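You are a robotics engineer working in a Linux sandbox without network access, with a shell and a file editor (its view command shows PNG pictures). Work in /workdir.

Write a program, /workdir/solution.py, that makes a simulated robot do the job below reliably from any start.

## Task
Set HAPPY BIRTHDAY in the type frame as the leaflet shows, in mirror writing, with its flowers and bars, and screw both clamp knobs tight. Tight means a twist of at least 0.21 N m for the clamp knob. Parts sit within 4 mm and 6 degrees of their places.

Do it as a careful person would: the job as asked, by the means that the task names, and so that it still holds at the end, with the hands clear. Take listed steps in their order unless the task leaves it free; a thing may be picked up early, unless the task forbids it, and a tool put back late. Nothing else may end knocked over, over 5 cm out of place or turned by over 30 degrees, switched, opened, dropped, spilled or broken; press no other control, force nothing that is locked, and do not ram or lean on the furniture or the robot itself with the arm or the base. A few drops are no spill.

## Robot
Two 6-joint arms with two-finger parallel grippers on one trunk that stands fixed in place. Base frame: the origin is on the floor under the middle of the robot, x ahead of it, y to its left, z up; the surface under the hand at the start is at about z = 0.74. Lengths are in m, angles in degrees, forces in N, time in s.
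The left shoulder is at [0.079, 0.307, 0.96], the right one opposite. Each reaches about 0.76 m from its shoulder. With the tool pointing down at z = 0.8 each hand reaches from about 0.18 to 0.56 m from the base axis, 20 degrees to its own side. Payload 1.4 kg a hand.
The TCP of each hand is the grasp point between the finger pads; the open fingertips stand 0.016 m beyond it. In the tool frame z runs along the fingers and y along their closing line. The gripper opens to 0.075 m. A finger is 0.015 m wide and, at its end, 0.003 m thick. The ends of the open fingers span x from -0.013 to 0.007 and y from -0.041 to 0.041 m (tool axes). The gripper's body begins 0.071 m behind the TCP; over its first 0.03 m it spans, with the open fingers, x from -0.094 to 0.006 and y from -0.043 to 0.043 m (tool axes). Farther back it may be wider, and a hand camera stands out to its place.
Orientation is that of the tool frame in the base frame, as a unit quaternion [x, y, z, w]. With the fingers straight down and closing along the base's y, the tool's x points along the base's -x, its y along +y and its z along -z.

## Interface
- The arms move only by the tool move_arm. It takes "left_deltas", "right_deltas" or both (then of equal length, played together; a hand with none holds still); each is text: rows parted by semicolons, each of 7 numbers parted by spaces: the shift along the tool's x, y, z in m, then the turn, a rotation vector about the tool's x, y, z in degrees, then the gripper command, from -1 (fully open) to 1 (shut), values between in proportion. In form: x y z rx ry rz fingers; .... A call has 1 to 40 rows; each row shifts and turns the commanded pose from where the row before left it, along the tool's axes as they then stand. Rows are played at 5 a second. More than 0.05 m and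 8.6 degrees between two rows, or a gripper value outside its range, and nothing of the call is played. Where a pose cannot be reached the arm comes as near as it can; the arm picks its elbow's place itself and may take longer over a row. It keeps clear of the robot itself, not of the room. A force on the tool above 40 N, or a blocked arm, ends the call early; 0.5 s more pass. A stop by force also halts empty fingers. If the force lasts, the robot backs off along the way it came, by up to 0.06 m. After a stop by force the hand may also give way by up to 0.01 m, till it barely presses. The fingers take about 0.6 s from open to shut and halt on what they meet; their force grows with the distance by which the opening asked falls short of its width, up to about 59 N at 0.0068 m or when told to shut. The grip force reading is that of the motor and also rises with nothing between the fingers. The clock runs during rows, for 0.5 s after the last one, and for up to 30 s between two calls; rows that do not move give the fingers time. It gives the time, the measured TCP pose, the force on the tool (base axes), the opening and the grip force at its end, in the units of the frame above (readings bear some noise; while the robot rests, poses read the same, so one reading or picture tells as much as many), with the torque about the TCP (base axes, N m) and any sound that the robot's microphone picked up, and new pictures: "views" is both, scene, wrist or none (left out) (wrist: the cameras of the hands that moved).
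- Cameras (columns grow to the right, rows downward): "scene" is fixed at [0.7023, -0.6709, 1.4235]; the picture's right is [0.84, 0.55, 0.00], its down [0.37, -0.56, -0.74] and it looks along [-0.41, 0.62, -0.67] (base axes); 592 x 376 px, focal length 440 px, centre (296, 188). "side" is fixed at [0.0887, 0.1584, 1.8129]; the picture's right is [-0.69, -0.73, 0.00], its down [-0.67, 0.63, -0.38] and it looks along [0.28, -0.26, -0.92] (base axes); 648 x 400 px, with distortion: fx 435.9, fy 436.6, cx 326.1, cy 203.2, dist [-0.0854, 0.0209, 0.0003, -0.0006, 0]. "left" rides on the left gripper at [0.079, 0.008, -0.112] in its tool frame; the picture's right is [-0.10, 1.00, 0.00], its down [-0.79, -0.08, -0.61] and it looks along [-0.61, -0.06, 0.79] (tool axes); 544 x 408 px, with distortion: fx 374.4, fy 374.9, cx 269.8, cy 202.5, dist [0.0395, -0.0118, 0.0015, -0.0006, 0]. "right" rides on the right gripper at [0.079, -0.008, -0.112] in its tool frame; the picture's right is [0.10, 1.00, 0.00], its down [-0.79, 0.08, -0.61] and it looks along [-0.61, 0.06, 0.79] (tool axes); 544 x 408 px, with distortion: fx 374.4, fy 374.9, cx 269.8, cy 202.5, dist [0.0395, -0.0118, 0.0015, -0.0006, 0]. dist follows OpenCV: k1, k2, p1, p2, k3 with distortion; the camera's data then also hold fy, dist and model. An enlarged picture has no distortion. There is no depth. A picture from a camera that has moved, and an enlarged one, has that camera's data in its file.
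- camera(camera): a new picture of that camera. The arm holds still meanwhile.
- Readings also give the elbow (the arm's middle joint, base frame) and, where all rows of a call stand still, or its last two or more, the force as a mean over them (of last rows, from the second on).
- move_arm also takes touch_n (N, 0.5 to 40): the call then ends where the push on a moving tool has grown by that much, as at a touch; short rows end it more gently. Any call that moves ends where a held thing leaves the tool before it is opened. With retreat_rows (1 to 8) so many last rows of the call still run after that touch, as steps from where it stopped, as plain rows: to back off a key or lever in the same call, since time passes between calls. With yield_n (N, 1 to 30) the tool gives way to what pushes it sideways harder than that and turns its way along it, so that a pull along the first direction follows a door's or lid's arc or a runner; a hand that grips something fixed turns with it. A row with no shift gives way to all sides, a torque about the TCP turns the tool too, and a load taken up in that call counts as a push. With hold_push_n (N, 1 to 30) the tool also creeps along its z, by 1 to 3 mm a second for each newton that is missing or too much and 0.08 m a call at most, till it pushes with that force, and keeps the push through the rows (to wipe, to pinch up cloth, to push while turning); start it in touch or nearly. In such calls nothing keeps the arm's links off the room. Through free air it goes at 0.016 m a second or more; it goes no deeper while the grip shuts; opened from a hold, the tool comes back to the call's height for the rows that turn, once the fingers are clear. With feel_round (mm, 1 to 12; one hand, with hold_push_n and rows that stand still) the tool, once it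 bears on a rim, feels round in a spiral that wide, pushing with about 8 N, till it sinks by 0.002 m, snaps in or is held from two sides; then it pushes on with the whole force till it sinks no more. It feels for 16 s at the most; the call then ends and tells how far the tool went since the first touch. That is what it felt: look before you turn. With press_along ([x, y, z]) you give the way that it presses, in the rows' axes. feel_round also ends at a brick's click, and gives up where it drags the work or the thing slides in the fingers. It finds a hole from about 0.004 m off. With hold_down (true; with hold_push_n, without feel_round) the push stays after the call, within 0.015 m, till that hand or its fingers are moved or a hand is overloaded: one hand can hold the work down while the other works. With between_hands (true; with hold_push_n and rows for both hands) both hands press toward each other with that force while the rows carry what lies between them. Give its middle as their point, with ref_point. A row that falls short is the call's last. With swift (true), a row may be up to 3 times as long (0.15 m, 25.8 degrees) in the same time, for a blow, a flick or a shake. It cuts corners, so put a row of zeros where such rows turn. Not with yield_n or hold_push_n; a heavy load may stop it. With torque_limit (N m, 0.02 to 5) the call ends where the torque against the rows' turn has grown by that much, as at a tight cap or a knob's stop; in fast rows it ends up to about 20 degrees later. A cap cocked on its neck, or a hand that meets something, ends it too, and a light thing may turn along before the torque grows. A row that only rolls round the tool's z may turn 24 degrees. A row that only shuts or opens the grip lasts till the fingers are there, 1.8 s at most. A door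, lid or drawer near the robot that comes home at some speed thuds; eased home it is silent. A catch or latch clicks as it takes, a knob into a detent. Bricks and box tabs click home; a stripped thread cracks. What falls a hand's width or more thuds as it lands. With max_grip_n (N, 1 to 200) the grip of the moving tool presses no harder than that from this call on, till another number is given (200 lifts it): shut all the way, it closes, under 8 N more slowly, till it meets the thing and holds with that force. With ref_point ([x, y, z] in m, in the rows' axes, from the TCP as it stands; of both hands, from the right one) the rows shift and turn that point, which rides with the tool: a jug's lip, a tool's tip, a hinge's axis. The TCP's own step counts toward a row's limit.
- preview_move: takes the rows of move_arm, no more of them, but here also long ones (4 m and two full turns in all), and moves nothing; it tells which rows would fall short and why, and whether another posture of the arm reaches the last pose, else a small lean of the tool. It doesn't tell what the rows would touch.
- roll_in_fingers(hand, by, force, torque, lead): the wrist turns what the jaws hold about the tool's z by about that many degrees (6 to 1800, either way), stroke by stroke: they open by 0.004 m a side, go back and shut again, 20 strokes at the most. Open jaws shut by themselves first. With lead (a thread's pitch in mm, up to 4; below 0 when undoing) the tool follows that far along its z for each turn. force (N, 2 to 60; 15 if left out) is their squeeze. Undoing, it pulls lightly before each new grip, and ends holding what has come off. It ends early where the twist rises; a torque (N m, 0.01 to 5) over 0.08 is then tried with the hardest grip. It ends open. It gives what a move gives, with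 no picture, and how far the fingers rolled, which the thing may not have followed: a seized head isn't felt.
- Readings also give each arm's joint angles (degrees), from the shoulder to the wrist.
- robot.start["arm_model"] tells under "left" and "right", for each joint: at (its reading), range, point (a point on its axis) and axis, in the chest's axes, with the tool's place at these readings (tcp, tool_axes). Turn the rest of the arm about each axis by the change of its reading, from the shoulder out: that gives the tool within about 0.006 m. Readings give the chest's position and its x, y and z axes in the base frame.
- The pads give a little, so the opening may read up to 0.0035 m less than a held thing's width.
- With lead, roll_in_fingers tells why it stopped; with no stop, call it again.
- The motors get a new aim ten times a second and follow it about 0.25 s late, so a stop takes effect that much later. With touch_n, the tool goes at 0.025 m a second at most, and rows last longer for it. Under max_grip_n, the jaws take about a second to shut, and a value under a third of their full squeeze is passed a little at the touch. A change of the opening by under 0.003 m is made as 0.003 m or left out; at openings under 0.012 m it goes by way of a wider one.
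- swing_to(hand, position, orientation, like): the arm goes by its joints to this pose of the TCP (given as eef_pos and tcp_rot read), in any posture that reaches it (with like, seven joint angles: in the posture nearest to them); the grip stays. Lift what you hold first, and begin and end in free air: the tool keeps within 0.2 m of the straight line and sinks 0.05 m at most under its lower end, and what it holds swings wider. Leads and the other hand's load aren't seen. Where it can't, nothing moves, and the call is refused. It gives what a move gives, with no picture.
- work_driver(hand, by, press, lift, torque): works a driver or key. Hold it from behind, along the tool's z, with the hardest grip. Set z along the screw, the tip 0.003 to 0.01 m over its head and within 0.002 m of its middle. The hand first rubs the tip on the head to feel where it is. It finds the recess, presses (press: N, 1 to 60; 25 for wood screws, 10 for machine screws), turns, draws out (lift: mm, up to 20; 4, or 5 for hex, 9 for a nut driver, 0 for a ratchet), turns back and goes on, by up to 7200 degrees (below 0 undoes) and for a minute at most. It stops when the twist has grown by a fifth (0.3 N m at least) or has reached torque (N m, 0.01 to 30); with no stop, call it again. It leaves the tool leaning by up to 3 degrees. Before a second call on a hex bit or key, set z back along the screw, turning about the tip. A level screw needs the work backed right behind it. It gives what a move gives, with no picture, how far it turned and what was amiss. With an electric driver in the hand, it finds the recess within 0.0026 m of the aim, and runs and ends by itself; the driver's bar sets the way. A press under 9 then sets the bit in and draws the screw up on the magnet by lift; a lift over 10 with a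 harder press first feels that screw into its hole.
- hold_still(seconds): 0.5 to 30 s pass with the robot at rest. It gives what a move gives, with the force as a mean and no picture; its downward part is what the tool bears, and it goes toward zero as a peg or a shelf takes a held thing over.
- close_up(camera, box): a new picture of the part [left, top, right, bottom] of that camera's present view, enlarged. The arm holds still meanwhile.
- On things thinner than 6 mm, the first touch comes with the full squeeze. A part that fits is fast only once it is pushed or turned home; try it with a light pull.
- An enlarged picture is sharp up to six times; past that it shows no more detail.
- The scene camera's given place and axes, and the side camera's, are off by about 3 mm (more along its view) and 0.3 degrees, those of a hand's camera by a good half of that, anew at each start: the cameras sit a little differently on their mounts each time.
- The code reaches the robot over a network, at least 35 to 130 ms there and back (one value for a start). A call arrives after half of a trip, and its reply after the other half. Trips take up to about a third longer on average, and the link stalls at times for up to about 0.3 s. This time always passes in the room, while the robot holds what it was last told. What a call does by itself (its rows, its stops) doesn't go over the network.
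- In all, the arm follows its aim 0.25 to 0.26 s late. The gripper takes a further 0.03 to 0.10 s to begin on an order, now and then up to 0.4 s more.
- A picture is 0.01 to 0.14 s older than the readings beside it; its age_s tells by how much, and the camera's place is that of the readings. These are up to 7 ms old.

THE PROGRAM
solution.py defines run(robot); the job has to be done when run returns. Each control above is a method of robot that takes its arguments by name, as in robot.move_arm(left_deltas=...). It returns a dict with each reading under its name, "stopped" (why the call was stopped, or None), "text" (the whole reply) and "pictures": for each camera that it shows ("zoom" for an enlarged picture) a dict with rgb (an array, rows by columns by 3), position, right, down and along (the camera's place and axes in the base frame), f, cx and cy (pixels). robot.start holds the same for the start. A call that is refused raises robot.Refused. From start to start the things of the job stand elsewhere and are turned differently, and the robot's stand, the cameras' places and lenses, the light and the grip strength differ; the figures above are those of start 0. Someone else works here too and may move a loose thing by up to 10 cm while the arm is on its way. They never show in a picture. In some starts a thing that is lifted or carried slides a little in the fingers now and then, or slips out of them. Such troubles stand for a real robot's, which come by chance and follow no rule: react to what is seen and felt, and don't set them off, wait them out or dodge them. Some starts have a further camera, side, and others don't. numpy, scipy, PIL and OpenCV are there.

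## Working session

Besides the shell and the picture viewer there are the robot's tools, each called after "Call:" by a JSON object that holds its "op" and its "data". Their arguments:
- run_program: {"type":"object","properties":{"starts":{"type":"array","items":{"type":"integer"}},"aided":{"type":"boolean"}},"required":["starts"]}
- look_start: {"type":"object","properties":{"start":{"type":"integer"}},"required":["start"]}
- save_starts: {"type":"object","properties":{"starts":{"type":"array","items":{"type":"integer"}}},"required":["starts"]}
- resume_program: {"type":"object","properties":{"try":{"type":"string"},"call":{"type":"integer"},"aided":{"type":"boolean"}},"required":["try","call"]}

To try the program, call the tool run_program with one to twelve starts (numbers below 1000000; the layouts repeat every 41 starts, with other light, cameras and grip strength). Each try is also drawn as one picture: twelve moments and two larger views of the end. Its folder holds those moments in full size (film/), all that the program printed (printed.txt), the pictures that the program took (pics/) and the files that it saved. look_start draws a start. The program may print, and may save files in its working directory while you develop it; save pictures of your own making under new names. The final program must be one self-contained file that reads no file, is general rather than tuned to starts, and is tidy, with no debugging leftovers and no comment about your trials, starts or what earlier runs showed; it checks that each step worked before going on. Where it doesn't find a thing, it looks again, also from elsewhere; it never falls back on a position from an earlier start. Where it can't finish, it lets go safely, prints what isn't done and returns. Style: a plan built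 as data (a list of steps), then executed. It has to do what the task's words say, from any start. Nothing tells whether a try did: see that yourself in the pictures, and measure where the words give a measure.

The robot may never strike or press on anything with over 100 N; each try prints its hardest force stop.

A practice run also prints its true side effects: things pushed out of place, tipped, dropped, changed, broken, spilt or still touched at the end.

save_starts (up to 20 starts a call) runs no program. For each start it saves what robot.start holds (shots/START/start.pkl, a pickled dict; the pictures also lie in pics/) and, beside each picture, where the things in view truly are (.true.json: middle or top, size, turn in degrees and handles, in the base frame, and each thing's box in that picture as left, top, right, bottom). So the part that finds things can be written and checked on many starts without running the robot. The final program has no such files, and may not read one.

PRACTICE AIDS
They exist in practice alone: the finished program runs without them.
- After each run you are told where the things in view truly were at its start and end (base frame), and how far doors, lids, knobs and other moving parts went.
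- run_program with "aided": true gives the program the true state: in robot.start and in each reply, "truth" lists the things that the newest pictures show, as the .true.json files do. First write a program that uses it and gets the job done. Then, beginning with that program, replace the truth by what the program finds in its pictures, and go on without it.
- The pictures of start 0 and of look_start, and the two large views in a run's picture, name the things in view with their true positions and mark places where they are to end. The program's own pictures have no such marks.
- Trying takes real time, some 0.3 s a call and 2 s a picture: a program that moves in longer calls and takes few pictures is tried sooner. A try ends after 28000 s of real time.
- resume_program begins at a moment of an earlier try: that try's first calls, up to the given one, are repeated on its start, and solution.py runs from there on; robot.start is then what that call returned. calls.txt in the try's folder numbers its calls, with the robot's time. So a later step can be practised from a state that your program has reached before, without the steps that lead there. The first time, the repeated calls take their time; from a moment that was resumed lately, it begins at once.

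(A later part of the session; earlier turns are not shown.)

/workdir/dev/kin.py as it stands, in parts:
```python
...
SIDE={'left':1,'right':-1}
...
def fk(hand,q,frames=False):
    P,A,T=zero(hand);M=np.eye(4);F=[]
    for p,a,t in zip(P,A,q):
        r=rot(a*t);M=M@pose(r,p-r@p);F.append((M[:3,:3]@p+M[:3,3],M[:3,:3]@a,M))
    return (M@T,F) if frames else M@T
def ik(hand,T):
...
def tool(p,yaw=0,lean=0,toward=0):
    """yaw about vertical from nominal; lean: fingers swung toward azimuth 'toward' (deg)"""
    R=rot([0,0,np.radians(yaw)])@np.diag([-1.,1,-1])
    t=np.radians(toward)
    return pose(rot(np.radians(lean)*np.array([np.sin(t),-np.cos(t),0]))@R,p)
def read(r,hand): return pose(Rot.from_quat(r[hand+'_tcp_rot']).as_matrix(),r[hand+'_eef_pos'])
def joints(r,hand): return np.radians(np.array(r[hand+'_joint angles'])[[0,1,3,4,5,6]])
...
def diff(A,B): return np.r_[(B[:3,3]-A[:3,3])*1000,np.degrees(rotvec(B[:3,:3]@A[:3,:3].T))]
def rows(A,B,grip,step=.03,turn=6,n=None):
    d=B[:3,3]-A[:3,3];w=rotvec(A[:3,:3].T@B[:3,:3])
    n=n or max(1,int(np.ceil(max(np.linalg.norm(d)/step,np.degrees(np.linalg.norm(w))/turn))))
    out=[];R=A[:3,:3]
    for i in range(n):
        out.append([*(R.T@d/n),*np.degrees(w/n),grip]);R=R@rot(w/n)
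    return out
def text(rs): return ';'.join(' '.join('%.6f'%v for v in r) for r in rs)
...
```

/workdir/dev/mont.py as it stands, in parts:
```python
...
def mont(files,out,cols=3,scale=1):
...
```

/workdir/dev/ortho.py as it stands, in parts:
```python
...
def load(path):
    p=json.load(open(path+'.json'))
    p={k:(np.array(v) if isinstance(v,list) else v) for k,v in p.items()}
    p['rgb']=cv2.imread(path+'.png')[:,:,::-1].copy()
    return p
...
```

View /workdir/start0/pics/000_scene.png

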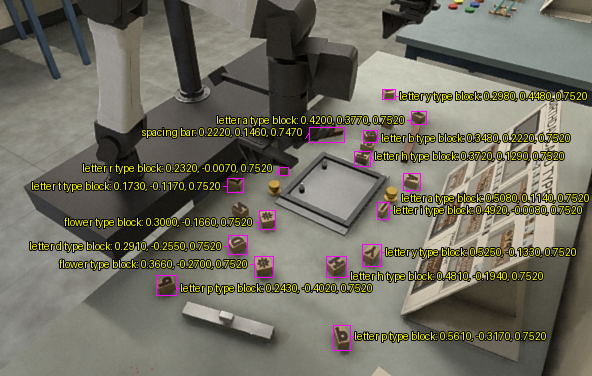

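View /workdir/tmp/m0.png

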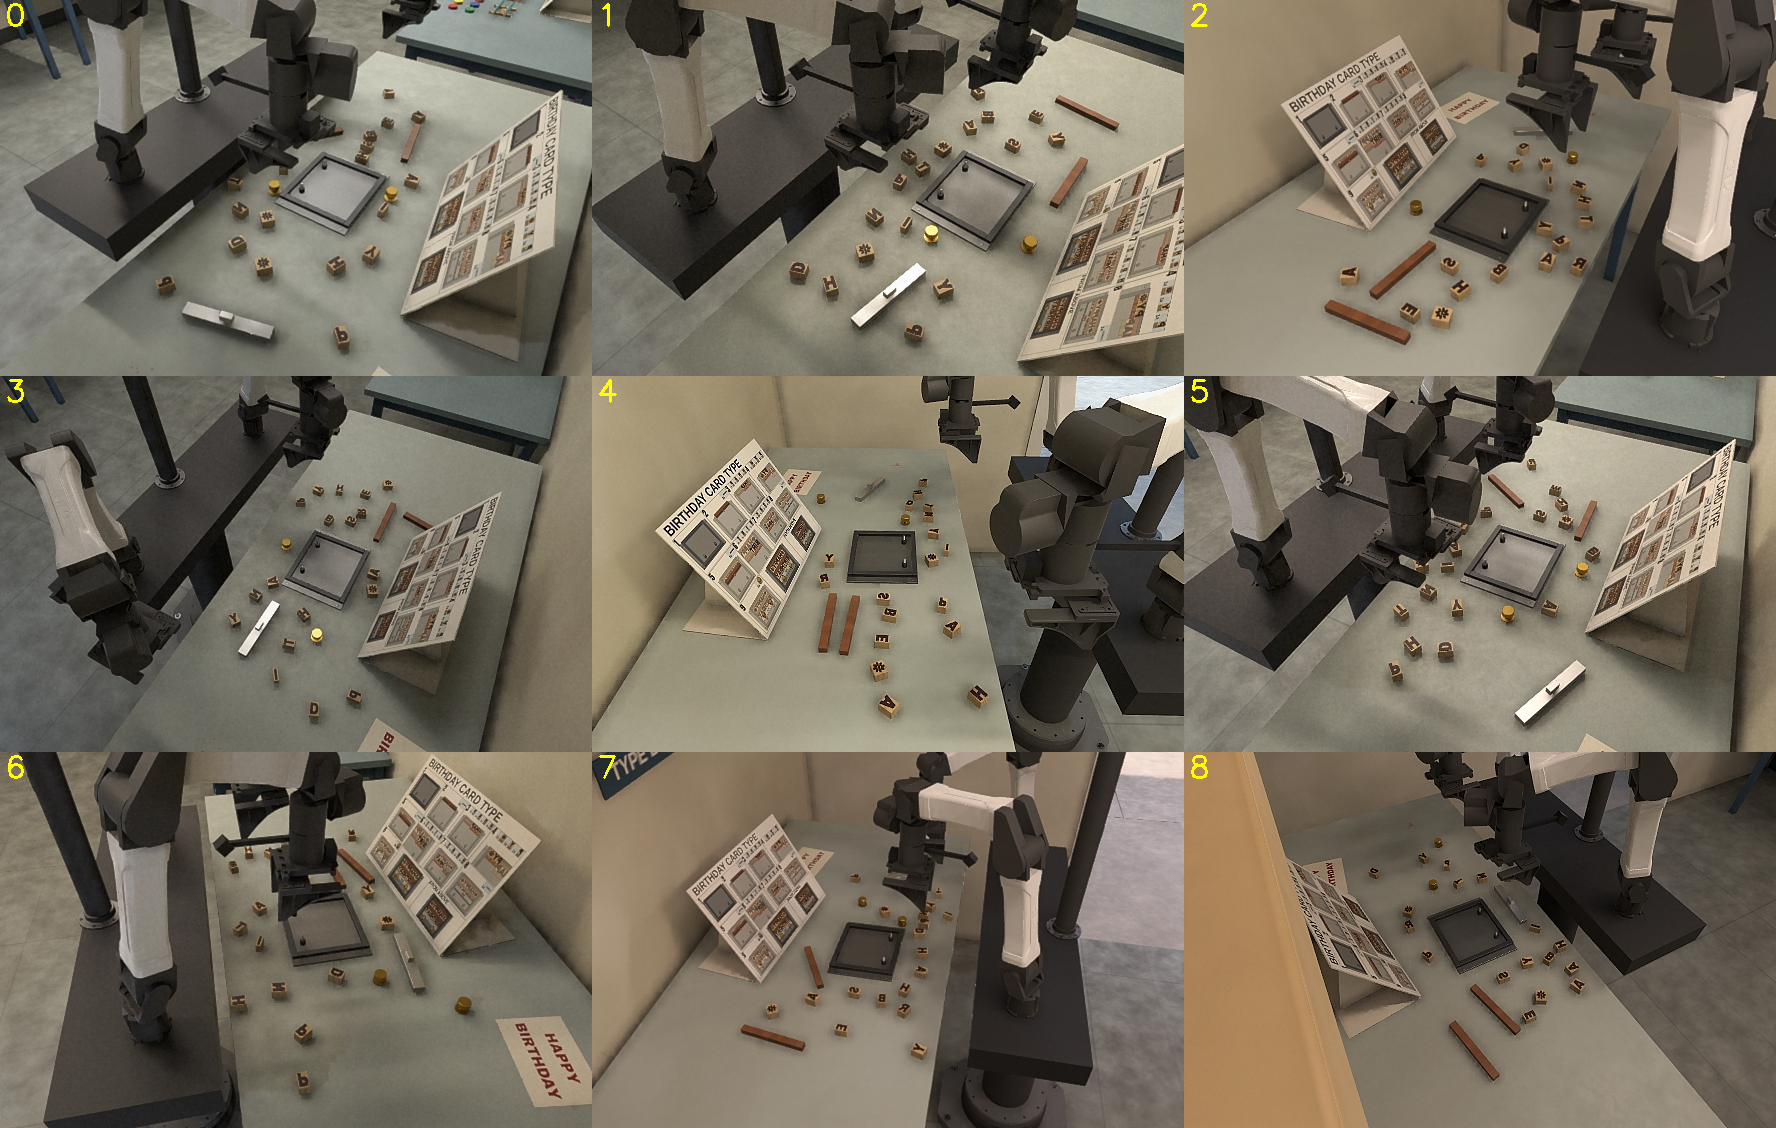

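```bash
cd /workdir; cat tmp/t4.py tmp/t5.py tmp/t6.py; cat dev/e3.py; cat tmp/truth.py; ls shots/0 shots/0/pics; cat runs/006_start0/calls.txt | cut -c1-150 | head -60
```

```text
import pickle,sys,numpy as np,cv2
sys.path.insert(0,'dev');sys.path.insert(0,'tmp')
from mont import mont
from shapes import *
from truth import truth
objs=[(t['name'].split()[1].upper() if 'letter' in t['name'] else '*',t['centre'][0],t['centre'][1],np.radians(t['yaw'])) for t in truth('shots/0') if 'block' in t['name']]
objs.sort()
objs+=[('F',.3655,-.0005,0),('S',.358,.175,np.radians(85)),('E',.359,.305,np.radians(88+180))]
D=dict(D0)
try: D,objs=pickle.load(open('tmp/ba_state.pkl','rb'))[:2]
except Exception: pass
M={nm:(frame(D) if nm=='F' else block(nm,D)) for nm,*_ in objs}
views=[]
for run in ('005','006'):
    L=pickle.load(open(f'runs/{run}_start0/log.pkl','rb'))
    for i,e in enumerate(L):
        if e['tag'] in ('cal','view'): views.append(dict(h=e['h'],r=e['r'],cmd=e['cmd'],prev=e.get('prev'),pics=[e['r']['pictures'][e['h']]]+([L[i+1]['r']['pictures']['zoom']] if e['tag']=='view' else [])))
ims=[];obs=[]
for k,w in enumerate(views):
    v=View(w['pics'][0]);finger_mask(v,w['h'])
    Es=[];own=[]
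    for j,(nm,x,y,a) in enumerate(objs):
        E=M[nm][0].copy();T=planar(x,y,a,.74)
        ok,kind=visible(E,M[nm][1],inv(v.T)@T);E=E[ok];E[:,12]=kind[ok]
        E[:,:3]=apply(T,E[:,:3]);E[:,3:12]=(E[:,3:12].reshape(-1,3)@T[:3,:3].T).reshape(-1,9);Es.append(E)
    E=np.vstack(Es)
    import trk
    old=trk.visible;trk.visible=lambda E,b,T:(np.ones(len(E),bool),E[:,12].astype(int))
    T=inv(v.T);O=pose(np.eye(3),read(w['r'],w['h'])[:3,3]);E[:,:3]-=O[:3,3];T=T@O
    best=None
    for a in (0,-.04,.04):
        r=fit(v,E,[],T@twist([0,0,0,0,0,a]),[.01,.01,.01,.05,.05,.05],30);r=fit(v,E,[],r['T'],[.01,.01,.01,.05,.05,.05],8)
        if best is None or r['share']>best['share']: best=r
    trk.visible=old
    Tc=O@inv(best['T']);w['T']=Tc
    print(k,w['h'],'%.2f %d %.2f'%(best['share'],best['n'],best['rms']),diff(read(w['r'],w['h']),Tc@inv(v.T)@read(w['r'],w['h'])).round(1))
    for pi,p in enumerate(w['pics']):
        v=View(p);finger_mask(v,w['h']);dbg=[]
        for j,(nm,x,y,a) in enumerate(objs):
            r=fit(v,*M[nm],inv(Tc)@planar(x,y,a,.74),[.001,.001,.001,.01,.01,.02],6 if pi==0 else 10,dbg)
            if r and r['share']>.55 and r['n']>25:
                g=r['good'];obs.append(dict(k=k,j=j,idx=r['idx'][g],pt=(r['pt'][g]-v.c)/v.f,n=r['nrm'][g],w=r['w'][g],f=v.f,kind=r['kind'][g]))
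        if k in (0,9,30,45,58,60) and pi==len(w['pics'])-1: im=draw(v,dbg);im[cv2.resize(v.free,None,fx=2,fy=2)==0,2]+=60;ims.append(im)
for w in views: w['cam']=campose(w['pics'][0]);del w['pics'];w['r']={k:v for k,v in w['r'].items() if k!='pictures'}
pickle.dump((views,objs,obs,D),open('tmp/ba_in.pkl','wb'))
mont(ims,'tmp/a.png',3,.55)
import pickle,sys,numpy as np,cv2
sys.path.insert(0,'dev');sys.path.insert(0,'tmp')
from shapes import *
from truth import truth
views,objs,obs,D=pickle.load(open('tmp/ba_in.pkl','rb'))
tr=sorted((t['name'].split()[1].upper() if 'letter' in t['name'] else '*',t['centre'][0],t['centre'][1],np.radians(t['yaw'])) for t in truth('shots/0') if 'block' in t['name'])
keys=list(D);names=set(o[0] for o in objs)
def models(D): return {nm:(frame(D) if nm=='F' else block(nm,D))[0][:,:3] for nm in names}
nv,no=len(views),len(objs);N=6*nv+3*no+len(keys)+2
cams=[w['T'] for w in views];O=np.array([o[1:] for o in objs]);off=np.zeros(2)
for it in range(5):
    M=models(D);dM={k:{nm:(v-M[nm])/.1 for nm,v in models({**D,k:D[k]+.1}).items()} for k in keys}
    H=np.zeros((N,N));b=np.zeros(N);allr=[]
    for o in obs:
        nm=objs[o['j']][0];To=planar(*O[o['j']],.74);X=M[nm][o['idx']];Xw=apply(To,X);Tc=inv(cams[o['k']]);C=apply(Tc,Xw)
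        r=((o['pt']+(off/o['f'] if o['f']>500 else 0)-C[:,:2]/C[:,2:])*o['n']).sum(1)*o['f']
        Jc=o['f']/C[:,2:]*np.c_[o['n'],-(o['n']*C[:,:2]).sum(1)/C[:,2]];Jw=Jc@Tc[:3,:3];Jo=Jw@To[:3,:3]
        J=np.c_[-Jc,-np.cross(C,Jc),Jw[:,:2],np.cross(X,Jo)[:,2],np.stack([(Jo*dM[k][nm][o['idx']]).sum(1) for k in keys],1),-o['n']*(o['f']>500)]
        ix=np.r_[6*o['k']+np.arange(6),6*nv+3*o['j']+np.arange(3),6*nv+3*no+np.arange(len(keys)+2)]
        w=o['w']/(1+(r/(1.5 if it<2 else .7))**2)
        H[np.ix_(ix,ix)]+=J.T@(J*w[:,None]);b[ix]+=J.T@(w*r);allr.append((nm,o['f']>500,r))
    for j,t in enumerate(tr):
        i=6*nv+3*j+np.arange(3);w=1/np.array([.0003,.0003,.005])**2*10;H[i,i]+=w;b[i]+=w*(np.array(t[1:])-O[j])
    i=np.arange(N);H[i,i]+=np.r_[np.ones(6*nv+3*no)*100,np.ones(len(keys)+2)*.1]
    d=np.linalg.solve(H,b)
    cams=[T@twist(d[6*k:6*k+6]) for k,T in enumerate(cams)];O+=d[6*nv:6*nv+3*no].reshape(-1,3);D={k:D[k]+d[6*nv+3*no+i] for i,k in enumerate(keys)};off+=d[-2:]
    print([np.median(abs(np.concatenate([r for nm,z,r in allr if (nm=='F')==f and z==zz]))).round(3) for f in (0,1) for zz in (0,1)],off)
print({k:round(float(v),2) for k,v in D.items()})
print(((O[:15]-np.array([t[1:] for t in tr]))*[1e3,1e3,57.3]).T.round(1));print(O[15:])
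Cv=np.linalg.inv(H)
for k,(w,T) in enumerate(zip(views,cams)): w['T']=T;w['cov']=Cv[6*k:6*k+6,6*k:6*k+6]
pickle.dump((D,[(o[0],*p) for o,p in zip(objs,O)],views),open('tmp/ba_state.pkl','wb'))
import pickle,sys,numpy as np,cv2
sys.path.insert(0,'dev');sys.path.insert(0,'tmp')
from shapes import *
from scipy.optimize import least_squares
D,objs,views=pickle.load(open('tmp/ba_state.pkl','rb'))
def grav(h,q):
    T,F=fk(h,q,True)
    pts=[(F[1][0]+F[2][0])/2,(F[2][0]+F[3][0])/2,(F[3][0]+F[4][0])/2,apply(T,np.array([-.044,0,-.13])),apply(T,np.array([-.03,0,-.085]))]
    m=[1.2,1.0,.45,.35,.6]
    return np.array([sum(mm*9.81*np.cross(p-F[j][0],[0,0,-1])@F[j][1] for i,(p,mm) in enumerate(zip(pts,m)) if i+1>=j) for j in range(6)])
for h in SIDE:
    V=[w for w in views if w['h']==h and np.sqrt(np.diag(w['cov']))[:3].max()<.001]
    for w in V:
        w['Tr']=w['cam']@inv(CAM[h]);u,_,vv=np.linalg.svd(w['Tr'][:3,:3]);w['Tr'][:3,:3]=u@vv
        w['q']=ik(h,w['Tr'])[0];w['g']=grav(h,w['q']);w['e']=ik(h,w['cmd'])[0]-w['q']
    def resid(x,use):
        p={};i=0
        for k,n in use: p[k]=x[i:i+n];i+=n
        out=[]
        for w in V:
            q=w['q']+p.get('dq',0)+p.get('c',0)*w['g']*.01+p.get('b',0)*np.sign(w['e'])+p.get('s',0)*w['q']+p.get('e',0)*w['e']+p.get('gs',0)*np.tanh(w['g']/.05)
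            T=twist(p.get('base',np.zeros(6)))@fk(h,q)@twist(p.get('X',np.zeros(6)))
            out.append(diff(T,w['T']@inv(CAM[h])))
        return np.array(out)
    print(h,len(V))
    for use in ([('X',6)],[('dq',6)],[('dq',6),('X',6)],[('dq',6),('c',6)],[('dq',6),('X',6),('c',6)],[('dq',6),('X',6),('c',6),('b',6)],[('dq',6),('X',6),('c',6),('b',6),('base',6)],[('dq',6),('X',6),('c',6),('b',6),('s',6)],[('dq',6),('X',6),('c',6),('b',6),('gs',6)]):
        r=least_squares(lambda x:np.r_[(resid(x,use)*[1,1,1,3,3,3]).ravel(),x*30],np.zeros(sum(n for k,n in use)),loss='soft_l1')
        R=resid(r.x,use);print([k for k,n in use],'rms',np.sqrt((R**2).mean(0)).round(2))
        if len(use)>=3:
            for i,(k,n) in enumerate(use): print('     ',k,(r.x[6*i:6*i+6]*([1e3]*3+[57.3]*3 if k in('X','base') else 57.3)).round(2))
import os, time, pickle
def run(robot):
    C={h:read(robot.start,h) for h in SIDE}
    log=[]
    def go(h,T,grip=-1,tag=None,**kw):
        q0=ik(h,C[h])[0];q,m=ik(h,T)
        if m<0 or (q<LO).any() or (q>HI).any(): print('unreachable',tag,np.degrees(q),m);return None
        k=int(np.abs(q-q0).max()/.11)+2
        rs=[];A=C[h]
        for i in range(k):
            P=fk(h,q0+(q-q0)*(i+1)/k);rs+=rows(A,P,grip,.045,8);A=P
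        rs+=[[0]*6+[grip]]*2
        while len(rs)>40: robot.move_arm(**{h+'_deltas':text(rs[:30])});rs=rs[30:]
        r=robot.move_arm(**{h+'_deltas':text(rs)},**kw);C[h]=T
        log.append(dict(h=h,cmd=T,r=r,tag=tag))
        if r['stopped']: print(r['stopped'])
        return r
    def zoom(c,box,tag):
        r=robot.close_up(camera=c,box=[int(b) for b in box]);log.append(dict(h=c,r=r,tag=tag))
    def proj(p,X):
        c=np.array([p['right'],p['down'],p['along']])@(np.array(X)-p['position']);return np.array([p['cx'],p['cy']])+p['f']*c[:2]/c[2]
    go('right',tool([.36,-.12,.97]))
    go('left',tool([.36,.08,.99],-90,52,-90),tag='l')
    for yaw,g in ((0,1),(90,1),(90,-.2),(-60,-1)):
        go('right',tool([.36,-.12,.97],yaw),g,tag='r')
        zoom('left',[150,110,390,290],'grip')
    go('right',tool([.36,-.08,.97],90),-1,tag='r')
    r=robot.camera(camera='left');log.append(dict(h='left',r=r,tag='gripfull'))
    go('left',tool([.3,.3,.96]))
    go('right',tool([.3,-.3,.96]))
    items={'right':[[.366,-.27],[.481,-.194],[.243,-.402],[.291,-.255],[.492,-.008],[.525,-.133],[.232,-.007],[.173,-.117],[.23,-.18],[.378,-.40],[.257,-.085],[.31,-.05]],
           'left':[[.42,.377],[.298,.448],[.348,.222],[.35,.175],[.34,.31],[.48,.048],[.44,.29]]}
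    for h in items:
        for x,y in items[h]:
            for yaw,lean in ((0,-30),(60*-SIDE[h],0)):
                T=tool([0,0,0],yaw,lean,yaw)
                cam=T[:3,:3]@[.079,0,-.112];d=T[:3,:3]@[-.52,0,.855]
                T[:3,3]=np.array([x,y,.76])-d*.22-cam
                if T[0,3]<.24: T[0,3]=.24;T[2,3]=max(T[2,3],.85)
                r=go(h,T,views='wrist',tag='view')
                if r is None: continue
                u,v=proj(r['pictures'][h],[x,y,.76]);u=np.clip(u,90,450);v=np.clip(v,68,330)
                zoom(h,[u-90,v-68,u+90,v+68],'item')
        go(h,tool([.3,.45*SIDE[h],.96]))
    pickle.dump(log,open('log.pkl','wb'))
import json, glob, numpy as np
def truth(d):
    T={}
    for f in glob.glob(d+'/pics/000_*.true.json'):
        for t in json.load(open(f))['things']:
            T[(t['name'],tuple(t['centre']))]=t
    return list(T.values())
if __name__=='__main__':
    import collections, cv2
    A=collections.defaultdict(list)
    im=np.full((700,1300,3),255,np.uint8)
    def px(x,y): return (int(650-y*1000), int(700-x*1000))
    for i in range(20):
        T=truth(f'shots/{i}')
        print(i,len(T), end='; ')
        for t in T:
            A[t['name']].append(t)
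            x,y,_=t['centre']
            cv2.putText(im,t['name'].split()[1][0].upper() if 'letter' in t['name'] else t['name'][0]+t['name'][-1],px(x,y),0,0.45,(0,0,255) if 'letter' in t['name'] else (255,0,0),1)
    for v in np.arange(0,0.71,0.1): cv2.line(im,px(v,-.65),px(v,.65),(200,200,200)); 
    for v in np.arange(-.6,0.61,0.1): cv2.line(im,px(0,v),px(.7,v),(200,200,200))
    cv2.imwrite('tmp/dist.png',im)
    print()
    for k,v in A.items():
        c=np.array([t['centre'] for t in v])
        print(k,len(v),set(tuple(t['size']) for t in v),c.min(0),c.max(0),set(tuple(t['foot_top_z']) for t in v), set(kk for t in v for kk in t)-{'name','centre','size','yaw','tilt','foot_top_z','box'})
    for k in A:
        if 'block' not in k and 'spacing' not in k:
            for t in A[k][:25]: print(t)
shots/0:
pics
start.pkl

shots/0/pics:
000_left.json
000_left.png
000_left.true.json
000_right.json
000_right.png
000_right.true.json
000_scene.json
000_scene.png
000_scene.true.json
000_side.json
000_side.png
000_side.true.json
1 1.8 s move_arm
2 6.3 s move_arm
3 8.2 s move_arm
4 8.2 s close_up
5 12.0 s move_arm
6 12.1 s close_up
7 13.7 s move_arm
8 13.8 s close_up
9 19.4 s move_arm
10 19.5 s close_up
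11 25.1 s move_arm
12 25.2 s camera
13 30.6 s move_arm
14 35.1 s move_arm
15 38.1 s move_arm
16 38.2 s close_up
17 41.2 s move_arm
18 41.3 s close_up
19 43.9 s move_arm
20 44.0 s close_up
21 47.8 s move_arm
22 47.9 s close_up
23 51.3 s move_arm
24 51.4 s close_up
25 55.6 s move_arm
26 55.7 s close_up
27 58.7 s move_arm
28 58.8 s close_up
29 63.0 s move_arm
30 63.1 s close_up
31 66.9 s move_arm
32 67.0 s close_up
33 71.2 s move_arm
34 71.2 s close_up
35 75.0 s move_arm
36 75.1 s close_up
37 77.9 s move_arm
38 78.0 s close_up
39 81.8 s move_arm
40 81.9 s close_up
41 84.7 s move_arm
42 84.8 s close_up
43 87.6 s move_arm
44 87.7 s close_up
45 92.3 s move_arm
46 92.3 s close_up
47 96.5 s move_arm
48 96.6 s close_up
49 99.8 s move_arm
50 99.9 s close_up
51 102.8 s move_arm
52 102.9 s close_up
53 106.5 s move_arm
54 110.1 s move_arm
55 110.2 s close_up
56 113.2 s move_arm
57 113.2 s close_up
58 116.8 s move_arm
59 116.9 s close_up
60 121.3 s move_arm
```

```bash
cd /workdir; cat > tmp/v1.py <<'E'
import pickle,sys,numpy as np,cv2
sys.path.insert(0,'dev')
from mont import mont
L=pickle.load(open('runs/005_start0/log.pkl','rb'))
print([(i,e['tag']) for i,e in enumerate(L) if e['tag']!='cal'])
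ims=[list(e['r']['pictures'].values())[0]['rgb'] for e in L if e['tag']=='leaf']
print(len(ims))
mont(ims[-4:],'tmp/a.png',2,1.3)
L=pickle.load(open('runs/006_start0/log.pkl','rb'))
it=[e['r']['pictures']['zoom']['rgb'] for e in L if e['tag']=='item']
print(len(it))
mont([it[i] for i in (18,19,20,21,22,23,33,34)],'tmp/b.png',4,.8)
E
python3 tmp/v1.py; cat dev/mont.py
```

```text
[(0, None), (1, None), (2, 'table'), (3, 'table'), (4, 'table'), (5, 'table'), (6, 'table'), (7, 'table'), (36, 'leaf'), (37, 'leaf'), (38, 'leaf'), (39, 'leaf'), (40, 'leaf'), (41, 'leaf'), (42, 'leaf'), (43, 'leaf'), (44, 'leaf'), (45, None), (46, None), (47, None), (48, None), (49, 'grip'), (50, None), (51, None), (52, None), (53, 'grip'), (54, None), (55, None), (56, None), (57, 'grip'), (58, None), (59, None), (60, None), (61, 'grip'), (62, None), (91, None)]
9
30
import sys, cv2, numpy as np, os
def mont(files,out,cols=3,scale=1):
    ims=[cv2.imread(f) if isinstance(f,str) else f[:,:,::-1].copy() for f in files]
    for f,im in zip(files,ims):
        if isinstance(f,str): cv2.putText(im,os.path.basename(f)[:-4],(5,15),0,.5,(0,255,255),1)
    H=max(i.shape[0] for i in ims);W=max(i.shape[1] for i in ims)
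    ims=[cv2.copyMakeBorder(i,0,H-i.shape[0],0,W-i.shape[1],0) for i in ims]
    cols=min(cols,len(ims))
    while len(ims)%cols: ims.append(np.zeros_like(ims[0]))
    m=np.vstack([np.hstack(ims[j:j+cols]) for j in range(0,len(ims),cols)])
    if scale!=1: m=cv2.resize(m,None,fx=scale,fy=scale,interpolation=cv2.INTER_AREA if scale<1 else cv2.INTER_CUBIC)
    cv2.imwrite(out,m)
if __name__=='__main__':
    mont(sys.argv[3:],'/workdir/tmp/a.png',int(sys.argv[1]),float(sys.argv[2]))Traceback (most recent call last):
  File "/workdir/tmp/v1.py", line 12, in <module>
    mont([it[i] for i in (18,19,20,21,22,23,33,34)],'tmp/b.png',4,.8)
          ~~^^^
IndexError: list index out of range
```

```bash
cd /workdir; sed -i 's/(18,19,20,21,22,23,33,34)/range(12,30)/; s/,4,.8)/,6,.55)/' tmp/v1.py; python3 tmp/v1.py >/dev/null
```

```text
(no output)
```

View /workdir/tmp/a.png

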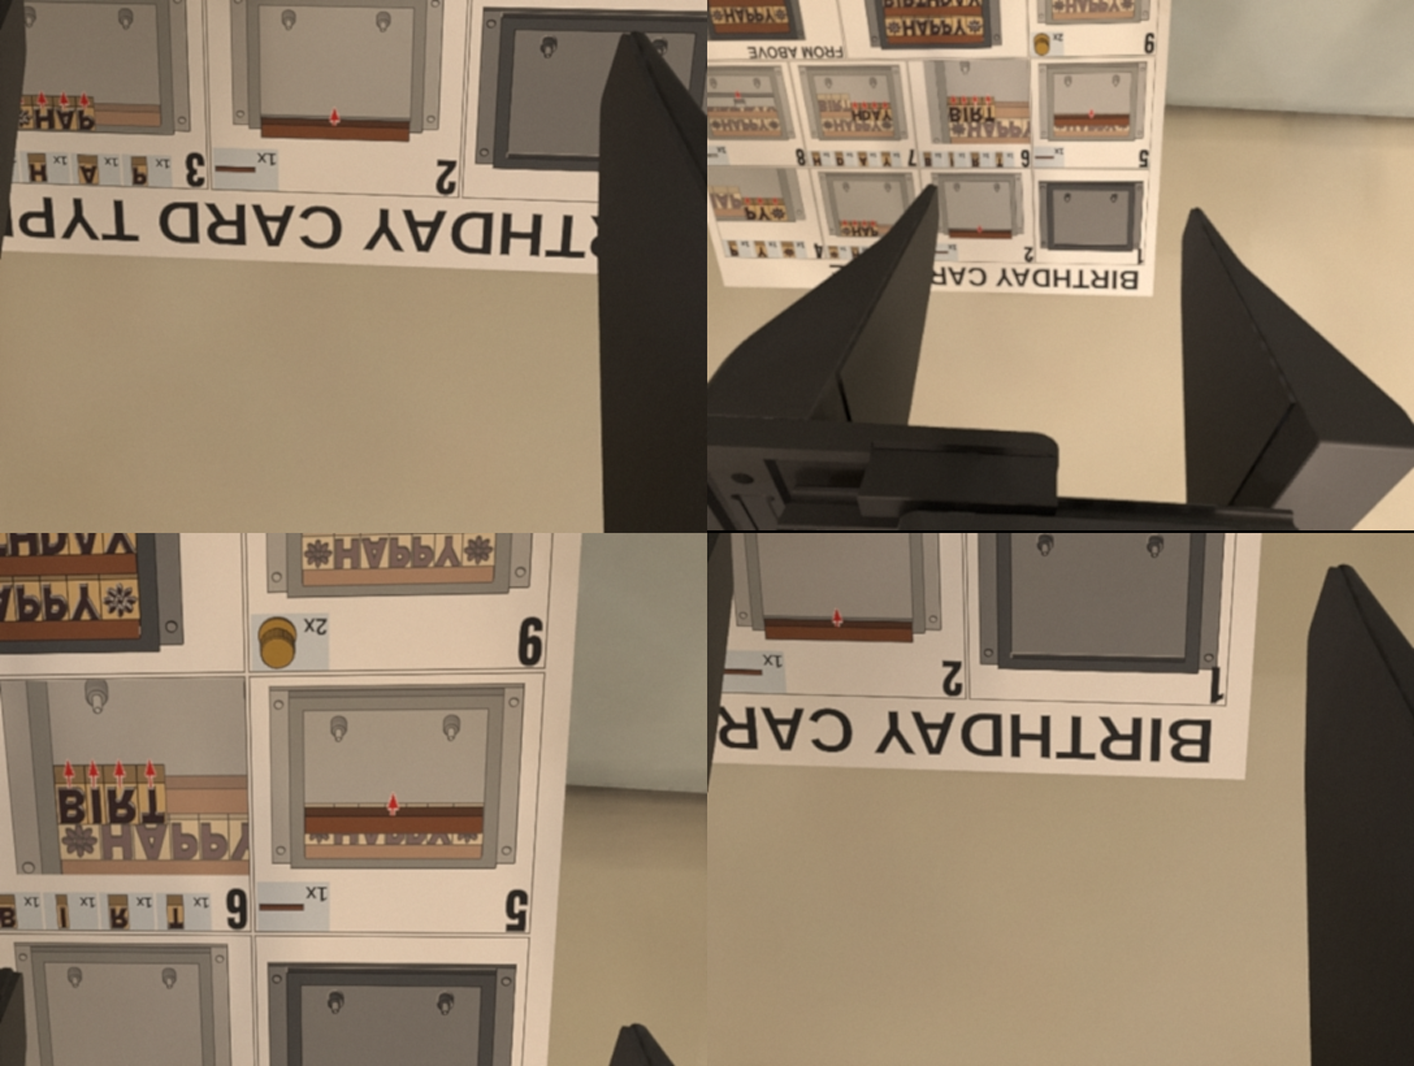

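View /workdir/tmp/b.png

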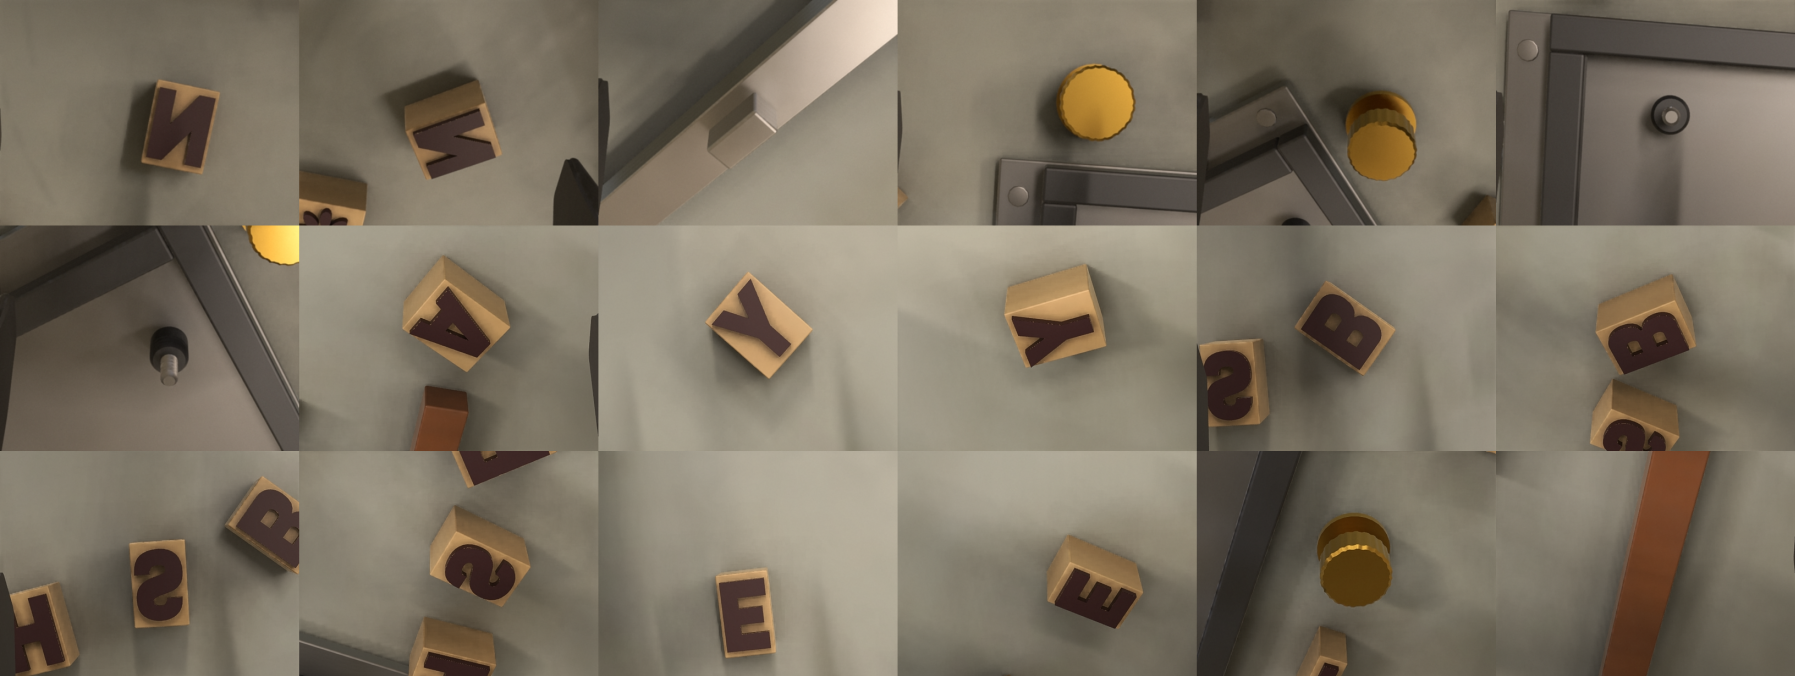

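```bash
cd /workdir; cat > tmp/f1.py <<'E'
import pickle,sys,numpy as np
sys.path.insert(0,'dev')
from kin import *
for s in (0,1):
    L=pickle.load(open(f'runs/007_start{s}/log.pkl','rb'))
    p=None
    for e in L[22:44]:
        q=joints(e['r'],e['h']);print(np.degrees(e['q']-q).round(2),None if p is None else np.degrees(q-p).round(1),e['r']['right_contact_force'],diff(fk('right',e['q']),read(e['r'],'right')).round(1)[:3]);p=q
    print()
print(L[0]['r']['text']);print(L[0]['r'].keys())
E
python3 tmp/f1.py
```

```text
[-0.06  1.31 -1.01  1.03  0.68  0.82] None [-6.7, -3.0, -0.3] [2.1 4.  7.2]
[ 0.24 -1.49 -0.11 -1.07 -1.52 -1.38] [-6.3 -3.2  5.1 -3.9 -3.8 -3.8] [6.8, 1.5, -0.6] [ -5.8  -9.3 -16.3]
[-0.26  1.61 -1.41  1.53  1.18  1.32] [ 6.5  2.9 -4.7  3.4  3.3  3.3] [-7.3, -2.1, -1.1] [1.8 7.7 8.6]
[-0.26 -1.49  0.89 -1.27 -1.32 -1.18] [-3.   0.1  0.7 -0.2 -0.5 -0.5] [5.9, 3.5, 0.7] [ -4.8  -3.9 -10.8]
[ 0.24 -0.59 -1.01  0.33  0.08  0.02] [ 0.5  0.1  0.9 -0.6 -0.4 -0.2] [5.7, 2.1, 0.3] [-2.8 -3.8 -9.8]
[ 0.24 -0.29 -0.91  0.53  0.28  0.32] [ 0.3  0.  -0.4  0.1  0.1  0. ] [2.3, 0.3, -1.2] [-1.3 -2.4 -6.6]
[0.34 0.01 0.19 0.23 0.58 0.62] [ 0.2  0.  -1.4  0.6  0.   0. ] [-4.5, -2.4, 0.0] [ 2.7 -0.3  1.6]
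[0.34 0.31 0.09 0.13 0.68 0.62] [ 0.3  0.  -0.2  0.4  0.2  0.3] [-1.5, -1.7, -0.3] [ 2.6 -0.3  3.4]
[ 0.34  0.61 -0.11  0.43  0.78  0.62] [ 0.3  0.  -0.1  0.   0.2  0.3] [3.1, 1.0, 1.2] [3.3 0.1 4.9]
[ 0.34  0.91 -0.01  0.33  0.78  0.52] [ 0.3  0.  -0.4  0.4  0.3  0.4] [-6.2, -2.2, -0.4] [3.9 0.8 8.5]
[0.14 0.91 0.19 0.03 0.48 0.62] [ 0.5  0.3 -0.5  0.6  0.6  0.2] [-0.2, -0.2, 0.4] [3.2 1.1 9.2]
[ 0.04  0.71  0.29 -0.17  0.18  0.32] [-0.2 -0.1  0.2 -0.1  0.   0. ] [-6.6, -3.8, -0.1] [2.  0.8 7.4]
[-0.26  0.21  0.99 -0.77 -0.32 -0.18] [-0.2  0.  -0.2  0.1  0.   0. ] [0.9, 0.2, 0.4] [0.1 2.3 5.8]
[-0.36 -0.39  0.79 -0.67 -0.72 -0.58] [-0.4  0.1  0.7 -0.6 -0.1 -0.1] [3.2, 2.2, -0.9] [-1.4  0.8  0.3]
[-0.26 -0.79  0.39 -0.67 -0.72 -0.68] [-0.6 -0.1  0.9 -0.5 -0.5 -0.4] [3.8, 0.9, 0.4] [-3.6 -1.4 -5.8]
[-0.46 -1.09  0.69 -0.87 -0.92 -0.78] [-0.1  0.   0.  -0.1 -0.1 -0.2] [3.0, 1.8, -0.1] [-4.6 -0.3 -7.3]
[-0.36 -1.39  0.49 -0.67 -1.02 -0.78] [-0.4  0.   0.5 -0.5 -0.2 -0.3] [4.2, 2.8, -1.1] [ -4.2  -0.9 -10.4]
[-0.36 -1.59  0.69 -0.87 -0.72 -0.68] [-0.3 -0.1  0.1 -0.1 -0.6 -0.4] [-1.3, -0.1, -2.0] [ -5.1  -1.3 -11.7]
[-0.26 -1.89  0.39 -0.67 -0.62 -0.68] [-0.4  0.   0.6 -0.5 -0.4 -0.3] [4.7, 0.9, -0.4] [ -5.8  -1.8 -15.3]
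[-0.26 -1.69 -0.21 -0.27 -0.62 -0.68] [-0.3 -0.5  0.9 -0.7 -0.3 -0.3] [6.3, 3.6, 0.0] [ -6.5  -2.  -16.8]
[-0.36 -1.89 -0.01 -0.17 -0.72 -0.68] [-0.2 -0.1  0.1 -0.4 -0.2 -0.3] [0.0, 1.3, -1.4] [ -5.9  -1.4 -17.5]
[-0.16 -1.79 -0.01 -0.17 -0.62 -0.58] [-0.5 -0.4  0.3 -0.3 -0.4 -0.4] [7.7, 3.1, -0.6] [ -4.5  -2.  -16. ]

[ 0.14  1.01 -0.71  0.43  0.98  0.72] None [-8.4, -3.8, -0.3] [0.4 2.4 6.6]
[ 0.04 -2.69  2.39 -2.07 -1.62 -1.08] [-5.9 -2.3  2.9 -3.5 -3.4 -4.2] [5.1, 1.1, -0.7] [ -2.4  -6.5 -14.8]
[-0.26  0.41  0.79 -0.57  0.88  0.82] [ 6.3  2.9 -4.4  4.5  3.5  4.1] [-5.9, -3.7, 0.2] [-0.   5.3  7.7]
[-0.06 -1.99  2.29 -1.87 -1.12 -0.78] [-3.2 -0.6  1.5 -1.7 -1.  -1.4] [6.0, 2.0, 0.4] [-1.5 -3.8 -8.5]
[ 0.24 -1.09  1.19 -0.67  0.18  0.32] [ 0.7  0.1  0.1 -0.2 -0.3 -0.1] [5.3, 1.1, -0.5] [ 1.  -1.7 -3.9]
[ 0.24 -0.79  1.09 -0.47  0.48  0.52] [ 0.3  0.  -0.2  0.1  0.   0.1] [1.2, 0.4, -0.1] [ 1.7 -0.8 -2.1]
[ 0.34 -0.69  0.99 -0.37  0.68  0.62] [ 0.2  0.2 -0.2  0.2  0.1  0.2] [-0.9, -1.0, -0.7] [ 2.  -0.7 -0.9]
[ 0.34 -0.09  0.19  0.13  0.88  0.42] [ 0.3 -0.3  0.5 -0.2  0.1  0.5] [4.5, 2.0, 0.7] [ 1.9 -0.3  0.5]
[ 0.24 -0.09  0.39  0.03  0.58  0.52] [ 0.4  0.3 -0.5  0.4  0.6  0.2] [-1.4, -2.0, 0.2] [2.  0.7 1.5]
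[0.34 0.21 0.09 0.13 0.58 0.42] [0.2 0.  0.  0.2 0.3 0.4] [-3.1, -1.2, -1.1] [ 2.2 -0.1  2.8]
[ 0.34  0.71 -0.51  0.63  0.68  0.52] [ 0.3 -0.2  0.3 -0.2  0.2  0.2] [-0.2, -1.3, 0.6] [2.9 0.1 4.2]
[ 0.04  0.11  0.39 -0.37  0.38  0.22] [ 0.   0.3 -0.6  0.7  0.   0. ] [-5.1, -2.2, -0.4] [0.1 0.7 2.7]
[-0.16 -0.19  0.39 -0.57 -0.02 -0.18] [-0.3 -0.2  0.5 -0.3 -0.1 -0.1] [1.1, 0.8, 0.0] [-1.9  0.8  0.4]
[-0.56 -0.49  0.49 -0.57 -0.52 -0.68] [-0.1 -0.2  0.4 -0.5  0.   0. ] [5.2, 2.8, 0.7] [-3.9  2.4 -2.4]
[-0.46 -0.89  0.39 -0.47 -0.92 -0.78] [-0.6 -0.1  0.6 -0.6 -0.1 -0.4] [4.8, 2.8, -0.1] [-4.1 -0.1 -6.9]
[-0.46 -1.19  0.69 -0.77 -1.02 -0.78] [-0.3  0.   0.   0.  -0.2 -0.3] [5.7, 2.6, -0.9] [-4.3 -0.  -8.3]
[-0.46 -1.49  0.89 -0.87 -0.92 -0.48] [-0.3  0.   0.1 -0.2 -0.4 -0.6] [5.6, 3.2, -0.4] [-4.1 -0.  -9.9]
[-0.46 -1.69  0.59 -0.57 -1.02 -0.68] [-0.3 -0.1  0.6 -0.6 -0.2 -0.1] [5.8, 3.3, 0.3] [ -4.6  -1.2 -13.1]
[-0.36 -1.59 -0.11 -0.17 -0.82 -0.68] [-0.4 -0.4  1.  -0.7 -0.5 -0.3] [8.2, 2.6, -0.7] [ -5.5  -1.3 -14.5]
[-0.26 -1.69  0.19 -0.47 -0.82 -0.48] [-0.4 -0.2  0.   0.  -0.3 -0.5] [7.5, 3.2, -0.3] [ -4.8  -1.8 -14.7]
[-0.36 -1.59  0.19 -0.57 -0.72 -0.68] [-0.2 -0.4  0.3 -0.2 -0.4 -0.1] [7.9, 2.9, -0.5] [ -6.1  -1.  -14. ]
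[-0.36 -1.69  0.49 -0.67 -0.62 -0.48] [-0.3 -0.2  0.  -0.2 -0.4 -0.5] [7.3, 4.0, -0.4] [ -5.4  -0.5 -13.7]

clock: 3.8
left_eef_pos: [0.2509, 0.5015, 0.9577]
left_tcp_rot: [-0.004, 1.0, -0.003, -0.006]
left_contact_force: [3.2, 3.5, 1.2]
left_ft_torque: [0.04, 0.03, 0.03]
left_grip_width: 0.075
left_grip_force: 0.0
left_joint angles: [-40.6, 9.1, 0.0, 100.0, 71.7, 90.2, -40.0]
left_elbow: [0.1071, 0.3399, 1.221]
right_eef_pos: [0.385, -0.0118, 0.8267]
right_tcp_rot: [0.711, -0.703, 0.018, 0.019]
right_contact_force: [-4.0, -4.2, 0.0]
right_ft_torque: [0.02, -0.01, 0.08]
right_grip_width: 0.075
right_grip_force: 0.1
right_joint angles: [46.4, 52.0, 0.0, 65.1, 65.1, 92.0, -44.3]
right_elbow: [0.217, -0.1347, 1.1231]
right joints allow a turn about the tool's z of: [170.0, -70.0]
chest position: [0.0, 0.0, 0.9599]
chest axes: [[1.0, 0.0, 0.0], [0.0, 1.0, 0.0], [0.0, 0.0, 1.0]]
dict_keys(['stopped', 'text', 'clock', 'left_eef_pos', 'left_tcp_rot', 'left_contact_force', 'left_ft_torque', 'left_grip_width', 'left_grip_force', 'left_joint angles', 'left_elbow', 'right_eef_pos', 'right_tcp_rot', 'right_contact_force', 'right_ft_torque', 'right_grip_width', 'right_grip_force', 'right_joint angles', 'right_elbow', "right joints allow a turn about the tool's z of", 'chest position', 'chest axes', 'pictures'])
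```

```bash
cd /workdir; cat > dev/e5.py <<'E'
import os, time, pickle
def run(robot):
    C={h:read(robot.start,h) for h in SIDE}
    out=open('out.txt','w')
    def show(tag,r,h): print(tag,'%.1f'%r['clock'],'e',np.degrees(ik(h,C[h])[0]-joints(r,h)).round(1),diff(C[h],read(r,h))[:3].round(1),r[h+'_contact_force'],file=out)
    def goq(h,q,n=1,hold=0,**kw):
        q0=ik(h,C[h])[0];rs=[];A=C[h]
        for i in range(n):
            P=fk(h,q0+(q-q0)*(i+1)/n);rs+=rows(A,P,-1,.045,8);A=P
        r=robot.move_arm(**{h+'_deltas':text(rs+[[0]*6+[-1]]*hold)},**kw);C[h]=A
        return r
    def swing(h,T):
        r=robot.swing_to(hand=h,position=T[:3,3].tolist(),orientation=Rot.from_matrix(T[:3,:3]).as_quat().tolist());C[h]=T
        show('swing',r,h)
    swing('left',tool([.25,.5,.96]))
    h='right'
    for T in (tool([.40,-.02,.83],90),tool([.53,-.04,.83],90,25,90)):
        swing(h,T);q0=ik(h,T)[0]
        for k in range(3): show('still',robot.hold_still(seconds=.5),h)
        for k in range(5): show('zero',goq(h,q0),h)
        show('zero10',goq(h,q0,1,10),h)
        for j in (2,1):
          for a in (.5,1,1.5,2,2.5,3,3.5,4,3,2,1,0):
            show('j%d %.1f'%(j,a),goq(h,q0+np.radians(a)*np.eye(6)[j]),h)
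            if a in (2,4): show('still',robot.hold_still(seconds=1),h)
    out.close()
E
cat dev/kin.py | sed '/^if __name__/,$d' > solution.py; cat dev/e5.py >> solution.py
```

```text
(no output)
```

Call:
{"op": "run_program", "data": {"starts": [0]}}

```text
start 0: the program ran to its end; ended at 82 s after 81 calls; force stops 0; side effects: none; picture: runs/008_start0/film.png
truly, at the start (base frame, m): flower type block middle [0.366, -0.27, 0.752], turned 138.0 degrees; letter h type block middle [0.481, -0.194, 0.752], turned 160.0 degrees; letter a type block middle [0.508, 0.114, 0.752], turned -83.0 degrees; letter p type block middle [0.243, -0.402, 0.752], turned -32.0 degrees; letter p type block middle [0.561, -0.317, 0.752], turned -135.0 degrees; letter y type block middle [0.298, 0.448, 0.752], turned 130.0 degrees; flower type block middle [0.3, -0.166, 0.752], turned 49.0 degrees; letter b type block middle [0.348, 0.222, 0.752], turned -44.0 degrees; letter i type block middle [0.492, -0.008, 0.752], turned -1.0 degrees; letter r type block middle [0.232, -0.007, 0.752], turned 32.0 degrees; letter t type block middle [0.173, -0.117, 0.752], turned -76.0 degrees; letter h type block middle [0.372, 0.129, 0.752], turned 95.0 degrees; letter d type block middle [0.291, -0.255, 0.752], turned -22.0 degrees; letter a type block middle [0.42, 0.377, 0.752], turned -107.0 degrees; letter y type block middle [0.525, -0.133, 0.752], turned 178.0 degrees; spacing bar middle [0.222, 0.146, 0.747], turned -128.0 degrees
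truly, at the end (base frame, m): flower type block middle [0.366, -0.27, 0.752], turned 138.0 degrees; letter h type block middle [0.481, -0.194, 0.752], turned 160.0 degrees; letter a type block middle [0.508, 0.114, 0.752], turned -83.0 degrees; letter p type block middle [0.243, -0.402, 0.752], turned -32.0 degrees; letter p type block middle [0.561, -0.317, 0.752], turned -135.0 degrees; letter y type block middle [0.298, 0.448, 0.752], turned 130.0 degrees; flower type block middle [0.3, -0.166, 0.752], turned 49.0 degrees; letter b type block middle [0.348, 0.222, 0.752], turned -44.0 degrees; letter i type block middle [0.492, -0.008, 0.752], turned -1.0 degrees; letter r type block middle [0.232, -0.007, 0.752], turned 32.0 degrees; letter t type block middle [0.173, -0.117, 0.752], turned -76.0 degrees; letter h type block middle [0.372, 0.129, 0.752], turned 95.0 degrees; letter d type block middle [0.291, -0.255, 0.752], turned -22.0 degrees; letter a type block middle [0.42, 0.377, 0.752], turned -107.0 degrees; letter y type block middle [0.525, -0.133, 0.752], turned 178.0 degrees; spacing bar middle [0.222, 0.146, 0.747], turned -128.0 degrees
```

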